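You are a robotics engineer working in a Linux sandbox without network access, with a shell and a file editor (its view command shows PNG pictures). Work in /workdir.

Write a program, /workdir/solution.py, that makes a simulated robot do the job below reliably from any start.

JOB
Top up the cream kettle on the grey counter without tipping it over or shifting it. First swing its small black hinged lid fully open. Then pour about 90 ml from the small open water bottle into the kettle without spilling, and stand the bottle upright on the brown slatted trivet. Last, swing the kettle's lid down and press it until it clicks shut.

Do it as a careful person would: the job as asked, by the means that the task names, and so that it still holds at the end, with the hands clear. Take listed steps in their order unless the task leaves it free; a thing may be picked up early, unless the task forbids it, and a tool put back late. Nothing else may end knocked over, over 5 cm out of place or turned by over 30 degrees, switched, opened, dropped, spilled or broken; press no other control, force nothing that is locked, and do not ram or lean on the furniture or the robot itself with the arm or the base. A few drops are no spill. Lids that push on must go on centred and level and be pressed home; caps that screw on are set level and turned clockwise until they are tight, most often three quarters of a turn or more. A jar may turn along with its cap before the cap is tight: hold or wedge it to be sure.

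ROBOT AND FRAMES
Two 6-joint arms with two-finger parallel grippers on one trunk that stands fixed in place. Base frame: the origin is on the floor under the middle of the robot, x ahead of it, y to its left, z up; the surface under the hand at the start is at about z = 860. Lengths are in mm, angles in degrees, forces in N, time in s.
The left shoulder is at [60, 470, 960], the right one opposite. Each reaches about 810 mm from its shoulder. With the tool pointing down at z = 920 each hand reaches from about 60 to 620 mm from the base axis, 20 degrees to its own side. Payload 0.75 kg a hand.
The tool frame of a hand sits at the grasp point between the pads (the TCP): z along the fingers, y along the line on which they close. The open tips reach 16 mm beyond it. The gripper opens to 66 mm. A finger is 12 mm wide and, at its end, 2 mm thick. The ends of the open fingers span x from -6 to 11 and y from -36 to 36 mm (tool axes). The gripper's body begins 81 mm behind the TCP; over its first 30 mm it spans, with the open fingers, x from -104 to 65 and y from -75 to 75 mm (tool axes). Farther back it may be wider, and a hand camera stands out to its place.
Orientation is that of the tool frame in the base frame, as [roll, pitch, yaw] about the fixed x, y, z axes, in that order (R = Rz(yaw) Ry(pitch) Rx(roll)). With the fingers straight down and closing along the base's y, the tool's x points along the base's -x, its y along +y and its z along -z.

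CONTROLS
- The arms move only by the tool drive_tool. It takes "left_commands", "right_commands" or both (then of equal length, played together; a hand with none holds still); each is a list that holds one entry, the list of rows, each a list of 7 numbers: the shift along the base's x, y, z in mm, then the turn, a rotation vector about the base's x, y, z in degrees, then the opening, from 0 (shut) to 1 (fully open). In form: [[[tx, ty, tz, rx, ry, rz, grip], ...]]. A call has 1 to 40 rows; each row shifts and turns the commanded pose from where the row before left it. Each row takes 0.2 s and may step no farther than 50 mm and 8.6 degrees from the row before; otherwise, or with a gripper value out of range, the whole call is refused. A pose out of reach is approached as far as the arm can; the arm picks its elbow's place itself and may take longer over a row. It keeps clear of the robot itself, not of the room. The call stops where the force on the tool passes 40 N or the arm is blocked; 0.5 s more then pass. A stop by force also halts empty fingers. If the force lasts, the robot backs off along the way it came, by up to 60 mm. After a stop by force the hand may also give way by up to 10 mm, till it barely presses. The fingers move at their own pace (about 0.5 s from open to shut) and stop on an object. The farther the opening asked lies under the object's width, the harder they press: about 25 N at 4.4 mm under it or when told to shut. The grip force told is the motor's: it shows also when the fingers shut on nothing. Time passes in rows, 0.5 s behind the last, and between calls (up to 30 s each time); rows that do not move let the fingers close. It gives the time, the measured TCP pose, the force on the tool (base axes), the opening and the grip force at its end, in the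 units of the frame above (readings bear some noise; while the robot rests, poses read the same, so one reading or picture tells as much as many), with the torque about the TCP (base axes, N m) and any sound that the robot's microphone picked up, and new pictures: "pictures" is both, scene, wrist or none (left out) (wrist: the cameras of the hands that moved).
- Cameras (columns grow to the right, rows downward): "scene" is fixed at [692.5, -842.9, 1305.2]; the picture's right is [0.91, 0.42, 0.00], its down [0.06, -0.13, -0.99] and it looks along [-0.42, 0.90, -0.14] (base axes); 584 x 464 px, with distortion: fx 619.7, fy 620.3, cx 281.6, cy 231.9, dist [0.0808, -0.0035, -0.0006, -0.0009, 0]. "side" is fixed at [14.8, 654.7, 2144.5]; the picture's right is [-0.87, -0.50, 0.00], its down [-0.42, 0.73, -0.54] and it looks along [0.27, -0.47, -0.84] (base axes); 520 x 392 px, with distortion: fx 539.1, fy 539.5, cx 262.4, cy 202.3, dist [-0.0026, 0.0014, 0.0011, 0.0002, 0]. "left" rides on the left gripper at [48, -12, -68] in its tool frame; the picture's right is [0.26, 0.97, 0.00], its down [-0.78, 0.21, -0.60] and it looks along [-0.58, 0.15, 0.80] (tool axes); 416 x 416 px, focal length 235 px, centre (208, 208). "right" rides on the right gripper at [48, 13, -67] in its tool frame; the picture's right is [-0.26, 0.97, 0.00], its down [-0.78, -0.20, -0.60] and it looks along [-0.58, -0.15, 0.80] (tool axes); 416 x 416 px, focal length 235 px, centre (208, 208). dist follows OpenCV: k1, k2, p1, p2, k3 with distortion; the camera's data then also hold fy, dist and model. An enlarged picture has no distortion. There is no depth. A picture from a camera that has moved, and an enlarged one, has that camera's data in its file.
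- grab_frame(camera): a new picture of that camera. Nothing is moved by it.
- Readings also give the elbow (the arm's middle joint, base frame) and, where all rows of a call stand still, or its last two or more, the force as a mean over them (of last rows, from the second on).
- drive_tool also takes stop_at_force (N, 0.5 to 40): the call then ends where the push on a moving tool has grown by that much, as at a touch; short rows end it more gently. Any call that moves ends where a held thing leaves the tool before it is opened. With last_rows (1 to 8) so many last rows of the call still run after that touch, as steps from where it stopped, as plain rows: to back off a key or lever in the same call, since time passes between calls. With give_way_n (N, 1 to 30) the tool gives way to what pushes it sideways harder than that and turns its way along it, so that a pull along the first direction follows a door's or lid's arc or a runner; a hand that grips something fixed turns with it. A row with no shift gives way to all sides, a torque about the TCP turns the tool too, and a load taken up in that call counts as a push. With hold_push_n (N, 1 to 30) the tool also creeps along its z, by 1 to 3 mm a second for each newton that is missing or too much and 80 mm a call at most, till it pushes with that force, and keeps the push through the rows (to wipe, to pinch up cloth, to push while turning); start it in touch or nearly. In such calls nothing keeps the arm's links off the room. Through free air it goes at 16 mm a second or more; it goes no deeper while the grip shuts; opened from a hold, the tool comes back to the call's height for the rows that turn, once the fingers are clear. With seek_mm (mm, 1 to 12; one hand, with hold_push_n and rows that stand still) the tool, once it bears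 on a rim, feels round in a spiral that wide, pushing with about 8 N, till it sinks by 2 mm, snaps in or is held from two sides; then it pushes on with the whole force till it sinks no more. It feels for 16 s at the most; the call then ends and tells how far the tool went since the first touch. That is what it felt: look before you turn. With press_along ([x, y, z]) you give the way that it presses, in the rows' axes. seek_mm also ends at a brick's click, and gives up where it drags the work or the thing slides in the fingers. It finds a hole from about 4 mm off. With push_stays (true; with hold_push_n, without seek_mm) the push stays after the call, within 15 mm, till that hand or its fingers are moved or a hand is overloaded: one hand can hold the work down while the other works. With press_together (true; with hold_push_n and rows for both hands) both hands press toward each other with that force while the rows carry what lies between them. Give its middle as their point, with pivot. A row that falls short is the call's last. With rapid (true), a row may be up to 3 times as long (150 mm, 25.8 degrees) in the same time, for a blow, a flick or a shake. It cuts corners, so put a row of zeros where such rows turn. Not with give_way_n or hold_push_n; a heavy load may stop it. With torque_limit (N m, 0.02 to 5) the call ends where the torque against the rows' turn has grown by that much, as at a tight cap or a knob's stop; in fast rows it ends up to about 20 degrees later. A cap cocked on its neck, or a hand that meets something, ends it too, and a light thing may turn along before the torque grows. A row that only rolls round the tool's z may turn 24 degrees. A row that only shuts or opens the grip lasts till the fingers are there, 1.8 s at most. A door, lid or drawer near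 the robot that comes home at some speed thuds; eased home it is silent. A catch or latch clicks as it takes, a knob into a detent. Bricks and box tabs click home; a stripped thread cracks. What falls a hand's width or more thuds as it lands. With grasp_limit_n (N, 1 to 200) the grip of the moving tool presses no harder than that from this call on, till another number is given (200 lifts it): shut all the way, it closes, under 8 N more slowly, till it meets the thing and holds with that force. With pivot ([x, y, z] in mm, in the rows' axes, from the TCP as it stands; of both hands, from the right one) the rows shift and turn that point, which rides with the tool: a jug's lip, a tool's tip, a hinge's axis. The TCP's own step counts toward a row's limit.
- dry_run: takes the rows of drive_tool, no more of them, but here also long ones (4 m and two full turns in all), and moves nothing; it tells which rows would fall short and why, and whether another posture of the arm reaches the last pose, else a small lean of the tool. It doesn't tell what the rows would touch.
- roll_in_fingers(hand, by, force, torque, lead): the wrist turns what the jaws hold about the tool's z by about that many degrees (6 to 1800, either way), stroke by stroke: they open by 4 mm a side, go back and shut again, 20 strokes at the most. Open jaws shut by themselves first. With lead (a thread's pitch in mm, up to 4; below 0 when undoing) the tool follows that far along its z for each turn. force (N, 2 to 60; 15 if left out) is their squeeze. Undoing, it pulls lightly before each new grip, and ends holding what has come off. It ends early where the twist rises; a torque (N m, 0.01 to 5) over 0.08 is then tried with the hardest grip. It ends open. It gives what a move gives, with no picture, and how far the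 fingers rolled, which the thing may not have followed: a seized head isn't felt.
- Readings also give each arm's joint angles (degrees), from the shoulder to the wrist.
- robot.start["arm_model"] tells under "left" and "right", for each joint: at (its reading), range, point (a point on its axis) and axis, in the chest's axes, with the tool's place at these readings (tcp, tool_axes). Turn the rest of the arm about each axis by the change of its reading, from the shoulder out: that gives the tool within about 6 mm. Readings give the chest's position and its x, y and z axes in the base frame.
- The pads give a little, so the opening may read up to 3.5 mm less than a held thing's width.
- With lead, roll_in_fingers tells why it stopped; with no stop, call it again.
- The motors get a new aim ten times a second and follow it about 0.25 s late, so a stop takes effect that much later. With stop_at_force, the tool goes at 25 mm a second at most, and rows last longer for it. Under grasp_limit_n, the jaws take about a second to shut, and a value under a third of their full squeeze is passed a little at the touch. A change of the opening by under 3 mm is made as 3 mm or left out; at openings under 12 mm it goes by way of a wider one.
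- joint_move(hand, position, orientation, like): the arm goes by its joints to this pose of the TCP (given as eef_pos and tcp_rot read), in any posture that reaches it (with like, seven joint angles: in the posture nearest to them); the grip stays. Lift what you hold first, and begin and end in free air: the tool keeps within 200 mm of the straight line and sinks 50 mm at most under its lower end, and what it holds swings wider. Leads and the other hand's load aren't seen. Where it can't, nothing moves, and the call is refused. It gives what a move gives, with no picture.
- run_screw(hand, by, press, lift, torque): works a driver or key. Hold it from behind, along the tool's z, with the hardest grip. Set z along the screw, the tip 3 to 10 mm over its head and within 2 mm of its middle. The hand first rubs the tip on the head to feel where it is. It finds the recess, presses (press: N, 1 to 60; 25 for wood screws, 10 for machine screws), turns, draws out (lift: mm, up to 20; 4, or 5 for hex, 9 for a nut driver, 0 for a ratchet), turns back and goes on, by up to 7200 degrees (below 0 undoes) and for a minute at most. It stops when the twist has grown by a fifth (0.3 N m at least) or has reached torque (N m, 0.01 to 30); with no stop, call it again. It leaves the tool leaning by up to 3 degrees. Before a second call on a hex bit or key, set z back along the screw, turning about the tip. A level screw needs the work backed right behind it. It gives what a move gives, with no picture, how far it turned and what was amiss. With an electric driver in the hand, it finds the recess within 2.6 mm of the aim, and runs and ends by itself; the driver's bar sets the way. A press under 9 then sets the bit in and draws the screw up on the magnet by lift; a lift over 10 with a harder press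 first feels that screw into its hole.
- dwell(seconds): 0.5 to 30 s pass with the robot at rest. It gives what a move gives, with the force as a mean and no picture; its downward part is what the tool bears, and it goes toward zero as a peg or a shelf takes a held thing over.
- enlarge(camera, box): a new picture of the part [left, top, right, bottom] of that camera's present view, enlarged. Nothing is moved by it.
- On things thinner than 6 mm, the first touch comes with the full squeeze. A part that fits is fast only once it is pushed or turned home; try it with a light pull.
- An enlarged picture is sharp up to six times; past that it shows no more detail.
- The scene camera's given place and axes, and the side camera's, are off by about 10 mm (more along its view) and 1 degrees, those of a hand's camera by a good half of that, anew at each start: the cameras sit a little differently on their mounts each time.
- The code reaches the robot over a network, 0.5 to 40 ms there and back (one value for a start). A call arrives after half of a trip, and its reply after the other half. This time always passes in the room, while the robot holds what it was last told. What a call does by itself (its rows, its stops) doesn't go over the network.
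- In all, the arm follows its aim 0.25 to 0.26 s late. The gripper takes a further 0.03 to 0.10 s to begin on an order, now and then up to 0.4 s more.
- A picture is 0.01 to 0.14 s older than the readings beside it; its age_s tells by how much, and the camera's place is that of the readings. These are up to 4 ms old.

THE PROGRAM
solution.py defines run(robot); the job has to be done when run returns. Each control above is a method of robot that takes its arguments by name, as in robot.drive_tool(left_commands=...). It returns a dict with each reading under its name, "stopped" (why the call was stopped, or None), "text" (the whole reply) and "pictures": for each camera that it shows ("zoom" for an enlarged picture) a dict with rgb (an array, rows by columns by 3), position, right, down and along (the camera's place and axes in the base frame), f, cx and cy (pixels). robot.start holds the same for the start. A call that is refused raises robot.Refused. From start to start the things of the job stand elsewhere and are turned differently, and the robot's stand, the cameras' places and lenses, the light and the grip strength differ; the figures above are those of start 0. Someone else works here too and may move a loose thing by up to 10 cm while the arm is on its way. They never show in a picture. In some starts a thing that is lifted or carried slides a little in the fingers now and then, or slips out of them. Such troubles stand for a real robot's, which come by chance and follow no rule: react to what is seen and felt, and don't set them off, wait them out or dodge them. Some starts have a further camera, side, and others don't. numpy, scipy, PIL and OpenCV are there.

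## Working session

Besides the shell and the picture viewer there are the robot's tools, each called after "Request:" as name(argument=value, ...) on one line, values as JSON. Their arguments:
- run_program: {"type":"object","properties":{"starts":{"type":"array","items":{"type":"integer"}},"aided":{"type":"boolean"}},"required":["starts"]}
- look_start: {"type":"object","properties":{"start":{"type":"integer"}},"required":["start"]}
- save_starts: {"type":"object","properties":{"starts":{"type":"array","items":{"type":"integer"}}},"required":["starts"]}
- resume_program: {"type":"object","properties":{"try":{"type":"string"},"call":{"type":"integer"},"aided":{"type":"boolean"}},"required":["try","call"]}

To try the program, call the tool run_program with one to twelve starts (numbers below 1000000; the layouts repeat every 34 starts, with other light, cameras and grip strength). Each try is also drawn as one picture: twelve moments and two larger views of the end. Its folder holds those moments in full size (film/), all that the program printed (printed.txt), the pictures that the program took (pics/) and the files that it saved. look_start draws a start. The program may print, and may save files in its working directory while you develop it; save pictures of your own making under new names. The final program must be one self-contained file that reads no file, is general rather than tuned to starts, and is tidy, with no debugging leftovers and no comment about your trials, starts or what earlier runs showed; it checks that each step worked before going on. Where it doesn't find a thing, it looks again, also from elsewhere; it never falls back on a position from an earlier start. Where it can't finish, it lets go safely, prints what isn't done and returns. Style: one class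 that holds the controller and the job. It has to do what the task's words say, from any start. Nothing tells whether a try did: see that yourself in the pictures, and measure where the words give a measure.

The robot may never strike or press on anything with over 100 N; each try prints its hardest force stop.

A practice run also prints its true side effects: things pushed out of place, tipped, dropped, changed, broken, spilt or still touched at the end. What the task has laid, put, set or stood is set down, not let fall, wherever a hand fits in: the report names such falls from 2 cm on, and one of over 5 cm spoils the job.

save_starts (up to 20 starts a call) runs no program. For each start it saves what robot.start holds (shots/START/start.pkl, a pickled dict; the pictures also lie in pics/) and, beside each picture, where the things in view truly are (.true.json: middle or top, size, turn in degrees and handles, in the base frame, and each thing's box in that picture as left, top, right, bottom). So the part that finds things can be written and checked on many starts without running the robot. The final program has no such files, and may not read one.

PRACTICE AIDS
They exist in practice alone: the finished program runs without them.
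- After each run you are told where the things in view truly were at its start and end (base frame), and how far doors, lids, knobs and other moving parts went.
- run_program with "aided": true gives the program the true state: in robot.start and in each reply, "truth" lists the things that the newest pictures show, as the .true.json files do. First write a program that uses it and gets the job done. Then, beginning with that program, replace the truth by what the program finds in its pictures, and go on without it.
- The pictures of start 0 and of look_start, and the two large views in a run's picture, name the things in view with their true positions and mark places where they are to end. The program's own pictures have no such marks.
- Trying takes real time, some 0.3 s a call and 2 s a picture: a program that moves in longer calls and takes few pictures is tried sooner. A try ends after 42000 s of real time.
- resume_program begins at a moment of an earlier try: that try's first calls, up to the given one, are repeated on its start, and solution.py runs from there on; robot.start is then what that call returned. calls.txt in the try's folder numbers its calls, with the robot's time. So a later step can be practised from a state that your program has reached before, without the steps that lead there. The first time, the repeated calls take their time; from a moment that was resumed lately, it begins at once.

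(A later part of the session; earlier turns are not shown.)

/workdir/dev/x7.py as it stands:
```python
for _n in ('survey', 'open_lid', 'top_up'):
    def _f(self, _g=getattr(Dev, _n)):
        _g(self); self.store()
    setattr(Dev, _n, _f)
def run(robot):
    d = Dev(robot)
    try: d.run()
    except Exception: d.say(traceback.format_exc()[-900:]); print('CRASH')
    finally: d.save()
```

Request:
run_program(starts=[137,106,145,148,153,109,121,123], aided=true)

```text
start 137: the program ran to its end; ended at 400 s after 270 calls; force stops 0; side effects: none; picture: runs/027_start137/film.png
truly, at the start (base frame, mm): kettle lid middle [514.0, -155.0, 1059.0], turned to -0.0 degrees (shut 0.0, open 82.0); small water bottle middle [512.0, 84.0, 964.0], turned 2.0 degrees; kettle middle [490.0, -168.0, 958.0], turned -151.0 degrees; metal trivet middle [333.0, 167.0, 864.0], turned -56.0 degrees; bottle cap middle [550.0, 585.0, 1159.0], turned -10.0 degrees; plastic beaker middle [550.0, 585.0, 1145.0], turned 5.0 degrees; paper cup middle [410.0, 450.0, 890.0], turned 0.0 degrees; tall water bottle middle [550.0, 585.0, 1006.0], turned -10.0 degrees; washing machine power button middle [309.0, 472.0, 760.0], slid to -0.0 (shut 0.0, open 2.0); grey-capped bottle middle [585.0, 700.0, 1014.0], turned -40.0 degrees; washing machine start button middle [309.0, 367.0, 760.0], slid to -0.0 (shut 0.0, open 2.0); washing machine program dial middle [301.0, 627.0, 776.0], turned to -0.0 degrees (shut 0.0, open 315.0); left hot plate heat dial middle [653.0, -535.0, 903.0], turned to 210.0 degrees (shut 210.0, open 0.0)
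truly, at the end (base frame, mm): kettle lid middle [514.0, -155.0, 1059.0], turned to -0.0 degrees (shut 0.0, open 82.0); small water bottle middle [328.0, 176.0, 972.0], turned 34.0 degrees; kettle middle [490.0, -169.0, 958.0], turned -150.0 degrees; metal trivet middle [333.0, 167.0, 864.0], turned -56.0 degrees; bottle cap middle [550.0, 585.0, 1159.0], turned -10.0 degrees; plastic beaker middle [550.0, 585.0, 1145.0], turned 5.0 degrees; paper cup middle [410.0, 450.0, 890.0], turned 0.0 degrees; tall water bottle middle [550.0, 585.0, 1006.0], turned -10.0 degrees; washing machine power button middle [309.0, 472.0, 760.0], slid to -0.0 (shut 0.0, open 2.0); grey-capped bottle middle [585.0, 700.0, 1014.0], turned -40.0 degrees; washing machine start button middle [309.0, 367.0, 760.0], slid to -0.0 (shut 0.0, open 2.0); washing machine program dial middle [301.0, 627.0, 776.0], turned to -0.0 degrees (shut 0.0, open 315.0); left hot plate heat dial middle [653.0, -535.0, 903.0], turned to 210.0 degrees (shut 210.0, open 0.0)
truly, parts that move: kettle lid turns from 0 (shut) to 82 (open) degrees: -0 at the start, -0 to 82 on the way, -0 at the end; washing machine power button slides from 0 (shut) to 2 (open) mm: -0 at the start, -0 to -0 on the way, -0 at the end; washing machine start button slides from 0 (shut) to 2 (open) mm: -0 at the start, -0 to -0 on the way, -0 at the end; washing machine program dial turns from 0 (shut) to 315 (open) degrees: -0 at the start, -0 to -0 on the way, -0 at the end; left hot plate heat dial turns from 210 (shut) to 0 (open) degrees: 210 at the start, 210 to 210 on the way, 210 at the end; kettle switch turns from 0 (shut) to 14 (open) degrees: -0 at the start, -0 to -0 on the way, 0 at the end; pale wall cupboard door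 turns from 0 (shut) to 100 (open) degrees: 0 at the start, 0 to 0 on the way, 0 at the end; right hot plate heat dial turns from 210 (shut) to 0 (open) degrees: 210 at the start, 210 to 210 on the way, 210 at the end
Done: about 91 ml poured, bottle on the trivet, lid shut.

start 106: the program ran to its end; ended at 404 s after 266 calls; force stops 0; side effects: none; picture: runs/027_start106/film.png
truly, at the start (base frame, mm): kettle lid middle [540.0, -237.0, 1059.0], turned to -0.0 degrees (shut 0.0, open 82.0); small water bottle middle [602.0, 7.0, 964.0], turned 88.0 degrees; kettle middle [515.0, -224.0, 958.0], turned 154.0 degrees; metal trivet middle [444.0, 15.0, 864.0], turned 165.0 degrees; bottle cap middle [550.0, 585.0, 1159.0], turned -10.0 degrees; plastic beaker middle [550.0, 585.0, 1145.0], turned 5.0 degrees; paper cup middle [410.0, 450.0, 890.0], turned 0.0 degrees; tall water bottle middle [550.0, 585.0, 1006.0], turned -10.0 degrees; bottle cap middle [585.0, 700.0, 1174.0], turned -40.0 degrees; washing machine power button middle [309.0, 472.0, 760.0], slid to -0.0 (shut 0.0, open 2.0); grey-capped bottle middle [585.0, 700.0, 1014.0], turned -40.0 degrees; washing machine start button middle [309.0, 367.0, 760.0], slid to -0.0 (shut 0.0, open 2.0); washing machine program dial middle [301.0, 627.0, 776.0], turned to -0.0 degrees (shut 0.0, open 315.0); bottle cap middle [560.0, 810.0, 1134.0], turned -30.0 degrees; left hot plate heat dial middle [653.0, -535.0, 903.0], turned to 210.0 degrees (shut 210.0, open 0.0)
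truly, at the end (base frame, mm): kettle lid middle [541.0, -239.0, 1059.0], turned to -0.0 degrees (shut 0.0, open 82.0); small water bottle middle [434.0, 16.0, 972.0], turned 115.0 degrees; kettle middle [516.0, -226.0, 958.0], turned 154.0 degrees; metal trivet middle [444.0, 15.0, 864.0], turned 165.0 degrees; bottle cap middle [550.0, 585.0, 1159.0], turned -10.0 degrees; plastic beaker middle [550.0, 585.0, 1145.0], turned 5.0 degrees; paper cup middle [410.0, 450.0, 890.0], turned 0.0 degrees; tall water bottle middle [550.0, 585.0, 1006.0], turned -10.0 degrees; bottle cap middle [585.0, 700.0, 1174.0], turned -40.0 degrees; washing machine power button middle [309.0, 472.0, 760.0], slid to -0.0 (shut 0.0, open 2.0); grey-capped bottle middle [585.0, 700.0, 1014.0], turned -40.0 degrees; washing machine program dial middle [301.0, 627.0, 776.0], turned to -0.0 degrees (shut 0.0, open 315.0); bottle cap middle [560.0, 810.0, 1134.0], turned -30.0 degrees; left hot plate heat dial middle [653.0, -535.0, 903.0], turned to 210.0 degrees (shut 210.0, open 0.0)
truly, parts that move: kettle lid turns from 0 (shut) to 82 (open) degrees: -0 at the start, -0 to 82 on the way, -0 at the end; washing machine power button slides from 0 (shut) to 2 (open) mm: -0 at the start, -0 to -0 on the way, -0 at the end; washing machine start button slides from 0 (shut) to 2 (open) mm: -0 at the start, -0 to -0 on the way, -0 at the end; washing machine program dial turns from 0 (shut) to 315 (open) degrees: -0 at the start, -0 to -0 on the way, -0 at the end; left hot plate heat dial turns from 210 (shut) to 0 (open) degrees: 210 at the start, 210 to 210 on the way, 210 at the end; kettle switch turns from 0 (shut) to 14 (open) degrees: -0 at the start, -0 to -0 on the way, 0 at the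 end; right hot plate heat dial turns from 210 (shut) to 0 (open) degrees: 210 at the start, 210 to 210 on the way, 210 at the end
Done: about 87 ml poured, bottle on the trivet, lid shut.

start 145: the program ran to its end; ended at 459 s after 317 calls; force stops 0; side effects: none; picture: runs/027_start145/film.png
truly, at the start (base frame, mm): kettle lid middle [451.0, -226.0, 1059.0], turned to -0.0 degrees (shut 0.0, open 82.0); small water bottle middle [531.0, -2.0, 964.0], turned 94.0 degrees; kettle middle [464.0, -251.0, 958.0], turned -62.0 degrees; metal trivet middle [384.0, 282.0, 864.0], turned 31.0 degrees; paper cup middle [410.0, 500.0, 890.0], turned 0.0 degrees; bottle cap middle [550.0, 635.0, 1159.0], turned -10.0 degrees; plastic beaker middle [550.0, 635.0, 1145.0], turned 5.0 degrees; kettle switch middle [389.0, -317.0, 882.0], turned to -0.0 degrees (shut 0.0, open 14.0); tall water bottle middle [550.0, 635.0, 1006.0], turned -10.0 degrees; bottle cap middle [585.0, 750.0, 1174.0], turned -40.0 degrees; washing machine power button middle [309.0, 522.0, 760.0], slid to -0.0 (shut 0.0, open 2.0); washing machine start button middle [309.0, 417.0, 760.0], slid to -0.0 (shut 0.0, open 2.0); coffee cup middle [576.0, -660.0, 888.0], turned -110.0 degrees; washing machine program dial middle [301.0, 677.0, 776.0], turned to -0.0 degrees (shut 0.0, open 315.0); grey-capped bottle middle [585.0, 750.0, 1014.0], turned -40.0 degrees; left hot plate heat dial middle [653.0, -485.0, 903.0], turned to 210.0 degrees (shut 210.0, open 0.0)
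truly, at the end (base frame, mm): kettle lid middle [448.0, -224.0, 1059.0], turned to -0.0 degrees (shut 0.0, open 82.0); small water bottle middle [389.0, 268.0, 972.0], turned 109.0 degrees; kettle middle [461.0, -249.0, 958.0], turned -61.0 degrees; metal trivet middle [384.0, 282.0, 864.0], turned 32.0 degrees; bottle cap middle [550.0, 635.0, 1159.0], turned -10.0 degrees; plastic beaker middle [550.0, 635.0, 1145.0], turned 5.0 degrees; paper cup middle [410.0, 500.0, 890.0], turned 0.0 degrees; kettle switch middle [388.0, -316.0, 882.0], turned to 0.0 degrees (shut 0.0, open 14.0); tall water bottle middle [550.0, 635.0, 1006.0], turned -10.0 degrees; bottle cap middle [585.0, 750.0, 1174.0], turned -40.0 degrees; washing machine start button middle [309.0, 417.0, 760.0], slid to -0.0 (shut 0.0, open 2.0); washing machine power button middle [309.0, 522.0, 760.0], slid to -0.0 (shut 0.0, open 2.0); coffee cup middle [576.0, -660.0, 888.0], turned -110.0 degrees; grey-capped bottle middle [585.0, 750.0, 1014.0], turned -40.0 degrees; left hot plate heat dial middle [653.0, -485.0, 903.0], turned to 210.0 degrees (shut 210.0, open 0.0); washing machine program dial middle [301.0, 677.0, 776.0], turned to -0.0 degrees (shut 0.0, open 315.0)
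truly, parts that move: kettle lid turns from 0 (shut) to 82 (open) degrees: -0 at the start, -0 to 82 on the way, -0 at the end; kettle switch turns from 0 (shut) to 14 (open) degrees: -0 at the start, -0 to -0 on the way, 0 at the end; washing machine power button slides from 0 (shut) to 2 (open) mm: -0 at the start, -0 to -0 on the way, -0 at the end; washing machine start button slides from 0 (shut) to 2 (open) mm: -0 at the start, -0 to -0 on the way, -0 at the end; washing machine program dial turns from 0 (shut) to 315 (open) degrees: -0 at the start, -0 to -0 on the way, -0 at the end; left hot plate heat dial turns from 210 (shut) to 0 (open) degrees: 210 at the start, 210 to 210 on the way, 210 at the end
Done: about 90 ml poured, bottle on the trivet, lid shut.

start 148: the program ran to its end; ended at 291 s after 194 calls; force stops 0; side effects: none; picture: runs/027_start148/film.png
truly, at the start (base frame, mm): kettle lid middle [489.0, -36.0, 1059.0], turned to -0.0 degrees (shut 0.0, open 82.0); small water bottle middle [540.0, 410.0, 964.0], turned -135.0 degrees; kettle middle [461.0, -42.0, 958.0], turned -167.0 degrees; metal trivet middle [318.0, 401.0, 864.0], turned 176.0 degrees; wide glazed door handle middle [445.0, -718.0, 994.0], turned to -0.0 degrees (shut 0.0, open 35.0); coffee pot middle [539.0, -522.0, 918.0], turned -110.0 degrees; coffee cup middle [576.0, -360.0, 888.0], turned -110.0 degrees; bottle cap middle [600.0, 530.0, 867.0], turned 0.0 degrees; right hot plate heat dial middle [653.0, -415.0, 903.0], turned to 210.0 degrees (shut 210.0, open 0.0); paper cup middle [410.0, 800.0, 890.0], turned 0.0 degrees
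truly, at the end (base frame, mm): kettle lid middle [441.0, -48.0, 1116.0], turned to 81.8 degrees (shut 0.0, open 82.0); small water bottle middle [547.0, 411.0, 964.0], turned -152.0 degrees; kettle middle [462.0, -43.0, 958.0], turned -168.0 degrees; metal trivet middle [318.0, 401.0, 864.0], turned 176.0 degrees; wide glazed door handle middle [445.0, -718.0, 994.0], turned to -0.0 degrees (shut 0.0, open 35.0); coffee pot middle [539.0, -522.0, 918.0], turned -110.0 degrees; coffee cup middle [576.0, -360.0, 888.0], turned -110.0 degrees; bottle cap middle [600.0, 530.0, 867.0], turned 0.0 degrees; right hot plate heat dial middle [653.0, -415.0, 903.0], turned to 210.0 degrees (shut 210.0, open 0.0); paper cup middle [410.0, 800.0, 890.0], turned 0.0 degrees
truly, parts that move: kettle lid turns from 0 (shut) to 82 (open) degrees: -0 at the start, -0 to 82 on the way, 81.8 at the end; wide glazed door handle turns from 0 (shut) to 35 (open) degrees: -0 at the start, -0 to -0 on the way, -0 at the end; right hot plate heat dial turns from 210 (shut) to 0 (open) degrees: 210 at the start, 210 to 210 on the way, 210 at the end; left hot plate heat dial turns from 210 (shut) to 0 (open) degrees: 210 at the start, 210 to 210 on the way, 210 at the end; kettle switch turns from 0 (shut) to 14 (open) degrees: -0 at the start, -0 to -0 on the way, 0 at the end; counter top drawer slides from 0 (shut) to 384 (open) mm: 0 at the start, 0 to 0 on the way, 0 at the end
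Stopped: the controller broke the call off; the robot may have moved. Not done: pouring and standing the bottle on the trivet; shutting the lid.

start 153: the program ran to its end; ended at 429 s after 296 calls; force stops 0; side effects: none; picture: runs/027_start153/film.png
truly, at the start (base frame, mm): kettle lid middle [463.0, -16.0, 1059.0], turned to -0.0 degrees (shut 0.0, open 82.0); small water bottle middle [362.0, 193.0, 964.0], turned -91.0 degrees; kettle middle [490.0, -24.0, 958.0], turned -15.0 degrees; metal trivet middle [440.0, 414.0, 864.0], turned -94.0 degrees; paper cup middle [410.0, 700.0, 890.0], turned 0.0 degrees; coffee pot middle [539.0, -622.0, 918.0], turned -110.0 degrees; coffee cup middle [576.0, -460.0, 888.0], turned -110.0 degrees; wide glazed door handle middle [445.0, -818.0, 994.0], turned to -0.0 degrees (shut 0.0, open 35.0); bottle cap middle [600.0, 430.0, 867.0], turned 0.0 degrees; washing machine start button middle [309.0, 617.0, 760.0], slid to -0.0 (shut 0.0, open 2.0); right hot plate heat dial middle [653.0, -515.0, 903.0], turned to 210.0 degrees (shut 210.0, open 0.0)
truly, at the end (base frame, mm): kettle lid middle [463.0, -18.0, 1059.0], turned to -0.0 degrees (shut 0.0, open 82.0); small water bottle middle [433.0, 413.0, 972.0], turned -73.0 degrees; kettle middle [491.0, -25.0, 958.0], turned -13.0 degrees; metal trivet middle [440.0, 414.0, 864.0], turned -94.0 degrees; paper cup middle [410.0, 700.0, 890.0], turned 0.0 degrees; coffee pot middle [539.0, -622.0, 918.0], turned -110.0 degrees; coffee cup middle [576.0, -460.0, 888.0], turned -110.0 degrees; wide glazed door handle middle [445.0, -818.0, 994.0], turned to -0.0 degrees (shut 0.0, open 35.0); bottle cap middle [600.0, 430.0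, 867.0], turned 0.0 degrees; right hot plate heat dial middle [653.0, -515.0, 903.0], turned to 210.0 degrees (shut 210.0, open 0.0); plastic beaker middle [550.0, 835.0, 1145.0], turned 5.0 degrees
truly, parts that move: kettle lid turns from 0 (shut) to 82 (open) degrees: -0 at the start, -0 to 82 on the way, -0 at the end; wide glazed door handle turns from 0 (shut) to 35 (open) degrees: -0 at the start, -0 to -0 on the way, -0 at the end; washing machine start button slides from 0 (shut) to 2 (open) mm: -0 at the start, -0 to -0 on the way, -0 at the end; right hot plate heat dial turns from 210 (shut) to 0 (open) degrees: 210 at the start, 210 to 210 on the way, 210 at the end; kettle switch turns from 0 (shut) to 14 (open) degrees: -0 at the start, -0 to -0 on the way, 0 at the end; left hot plate heat dial turns from 210 (shut) to 0 (open) degrees: 210 at the start, 210 to 210 on the way, 210 at the end; near wall cupboard door turns from 0 (shut) to 100 (open) degrees: 0 at the start, 0 to 0 on the way, 0 at the end; counter top drawer slides from 0 (shut) to 384 (open) mm: 0 at the start, 0 to 0 on the way, 0 at the end
Done: about 95 ml poured, bottle on the trivet, lid shut.

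start 109: the program ran to its end; ended at 554 s after 389 calls; force stops 0; side effects: none; picture: runs/027_start109/film.png
truly, at the start (base frame, mm): kettle lid middle [361.0, -162.0, 1059.0], turned to -0.0 degrees (shut 0.0, open 82.0); small water bottle middle [569.0, 112.0, 964.0], turned 92.0 degrees; kettle middle [359.0, -134.0, 958.0], turned 96.0 degrees; metal trivet middle [353.0, 87.0, 864.0], turned -9.0 degrees; bottle cap middle [500.0, 635.0, 1159.0], turned -10.0 degrees; plastic beaker middle [500.0, 635.0, 1145.0], turned 5.0 degrees; paper cup middle [360.0, 500.0, 890.0], turned 0.0 degrees; tall water bottle middle [500.0, 635.0, 1006.0], turned -10.0 degrees; bottle cap middle [535.0, 750.0, 1174.0], turned -40.0 degrees; left hot plate heat dial middle [603.0, -485.0, 903.0], turned to 210.0 degrees (shut 210.0, open 0.0); coffee cup middle [526.0, -660.0, 888.0], turned -110.0 degrees; washing machine start button middle [259.0, 417.0, 760.0], slid to -0.0 (shut 0.0, open 2.0); grey-capped bottle middle [535.0, 750.0, 1014.0], turned -40.0 degrees; washing machine program dial middle [251.0, 677.0, 776.0], turned to -0.0 degrees (shut 0.0, open 315.0); bottle cap middle [510.0, 860.0, 1134.0], turned -30.0 degrees
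truly, at the end (base frame, mm): kettle lid middle [362.0, -164.0, 1059.0], turned to -0.0 degrees (shut 0.0, open 82.0); small water bottle middle [351.0, 95.0, 972.0], turned 79.0 degrees; kettle middle [360.0, -136.0, 958.0], turned 95.0 degrees; metal trivet middle [353.0, 87.0, 864.0], turned -9.0 degrees; bottle cap middle [500.0, 635.0, 1159.0], turned -10.0 degrees; plastic beaker middle [500.0, 635.0, 1145.0], turned 5.0 degrees; paper cup middle [360.0, 500.0, 890.0], turned 0.0 degrees; tall water bottle middle [500.0, 635.0, 1006.0], turned -10.0 degrees; bottle cap middle [535.0, 750.0, 1174.0], turned -40.0 degrees; grey-capped bottle middle [535.0, 750.0, 1014.0], turned -40.0 degrees; left hot plate heat dial middle [603.0, -485.0, 903.0], turned to 210.0 degrees (shut 210.0, open 0.0); coffee cup middle [526.0, -660.0, 888.0], turned -110.0 degrees; bottle cap middle [510.0, 860.0, 1134.0], turned -30.0 degrees; bottle cap middle [550.0, 230.0, 867.0], turned 0.0 degrees
truly, parts that move: kettle lid turns from 0 (shut) to 82 (open) degrees: -0 at the start, -0 to 82 on the way, -0 at the end; left hot plate heat dial turns from 210 (shut) to 0 (open) degrees: 210 at the start, 210 to 210 on the way, 210 at the end; washing machine start button slides from 0 (shut) to 2 (open) mm: -0 at the start, -0 to -0 on the way, -0 at the end; washing machine program dial turns from 0 (shut) to 315 (open) degrees: -0 at the start, -0 to -0 on the way, -0 at the end; kettle switch turns from 0 (shut) to 14 (open) degrees: -0 at the start, -0 to -0 on the way, 0 at the end; pale wall cupboard door turns from 0 (shut) to 100 (open) degrees: 0 at the start, 0 to 0 on the way, 0 at the end; near wall cupboard door turns from 0 (shut) to 100 (open) degrees: 0 at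 the start, 0 to 0 on the way, 0 at the end; right hot plate heat dial turns from 210 (shut) to 0 (open) degrees: 210 at the start, 210 to 210 on the way, 210 at the end
Done: about 94 ml poured, bottle on the trivet, lid shut.

start 121: the program ran to its end; ended at 472 s after 332 calls; force stops 0; side effects: none; picture: runs/027_start121/film.png
truly, at the start (base frame, mm): kettle lid middle [389.0, -144.0, 1059.0], turned to -0.0 degrees (shut 0.0, open 82.0); small water bottle middle [582.0, 8.0, 964.0], turned 58.0 degrees; kettle middle [363.0, -134.0, 958.0], turned 159.0 degrees; metal trivet middle [427.0, 262.0, 864.0], turned 127.0 degrees; paper cup middle [410.0, 500.0, 890.0], turned 0.0 degrees; bottle cap middle [550.0, 635.0, 1159.0], turned -10.0 degrees; plastic beaker middle [550.0, 635.0, 1145.0], turned 5.0 degrees; tall water bottle middle [550.0, 635.0, 1006.0], turned -10.0 degrees; washing machine start button middle [309.0, 417.0, 760.0], slid to -0.0 (shut 0.0, open 2.0); coffee cup middle [576.0, -660.0, 888.0], turned -110.0 degrees; grey-capped bottle middle [585.0, 750.0, 1014.0], turned -40.0 degrees; washing machine program dial middle [301.0, 677.0, 776.0], turned to -0.0 degrees (shut 0.0, open 315.0); left hot plate heat dial middle [653.0, -485.0, 903.0], turned to 210.0 degrees (shut 210.0, open 0.0)
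truly, at the end (base frame, mm): kettle lid middle [390.0, -146.0, 1059.0], turned to -0.0 degrees (shut 0.0, open 82.0); small water bottle middle [413.0, 248.0, 972.0], turned 72.0 degrees; kettle middle [364.0, -135.0, 958.0], turned 158.0 degrees; metal trivet middle [427.0, 262.0, 864.0], turned 127.0 degrees; paper cup middle [410.0, 500.0, 890.0], turned 0.0 degrees; bottle cap middle [550.0, 635.0, 1159.0], turned -10.0 degrees; plastic beaker middle [550.0, 635.0, 1145.0], turned 5.0 degrees; tall water bottle middle [550.0, 635.0, 1006.0], turned -10.0 degrees; coffee cup middle [576.0, -660.0, 888.0], turned -110.0 degrees; left hot plate heat dial middle [653.0, -485.0, 903.0], turned to 210.0 degrees (shut 210.0, open 0.0); grey-capped bottle middle [585.0, 750.0, 1014.0], turned -40.0 degrees
truly, parts that move: kettle lid turns from 0 (shut) to 82 (open) degrees: -0 at the start, -0 to 82 on the way, -0 at the end; washing machine start button slides from 0 (shut) to 2 (open) mm: -0 at the start, -0 to -0 on the way, -0 at the end; washing machine program dial turns from 0 (shut) to 315 (open) degrees: -0 at the start, -0 to -0 on the way, -0 at the end; left hot plate heat dial turns from 210 (shut) to 0 (open) degrees: 210 at the start, 210 to 210 on the way, 210 at the end; kettle switch turns from 0 (shut) to 14 (open) degrees: -0 at the start, -0 to -0 on the way, 0 at the end; near wall cupboard door turns from 0 (shut) to 100 (open) degrees: 0 at the start, 0 to 0 on the way, 0 at the end; right hot plate heat dial turns from 210 (shut) to 0 (open) degrees: 210 at the start, 210 to 210 on the way, 210 at the end
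Done: about 88 ml poured, bottle on the trivet, lid shut.

start 123: the simulator could not run this start; take another
```

```bash
cd /workdir; ls runs | tail -12; cat /tmp/lg.sh; wc -l src/*.py dev/dbg.py dev/x7.py
```

```text
026_start116
026_start117
026_start118
026_start119
027_start106
027_start109
027_start121
027_start123
027_start137
027_start145
027_start148
027_start153
#!/bin/bash
# lg.sh run start [from-pattern]
grep -v ' rec \|level view\|SLOW\|lid view\|close_in \[\|pinch_knob\|STORED\|search_trivet\|survey\|plan_lever\|click' /workdir/runs/$1_start$2/dev.txt | sed -n "/${3:-.}/,\$p" | sed 's/F \[.*//; s/true-est/te/; s/measure_/m_/; s/ [0-9]*m\]/]/; s/REFUSED joint_move.*/REF/; s/TRUE lid/T/; s/kshift//' | cut -c1-110
   330 src/10_head.py
   317 src/20_shapes.py
   320 src/30_ctl.py
   194 src/40_see.py
   167 src/45_find.py
   233 src/50_lid.py
   347 src/60_bottle.py
    30 src/70_job.py
   113 dev/dbg.py
     9 dev/x7.py
  2060 total
```

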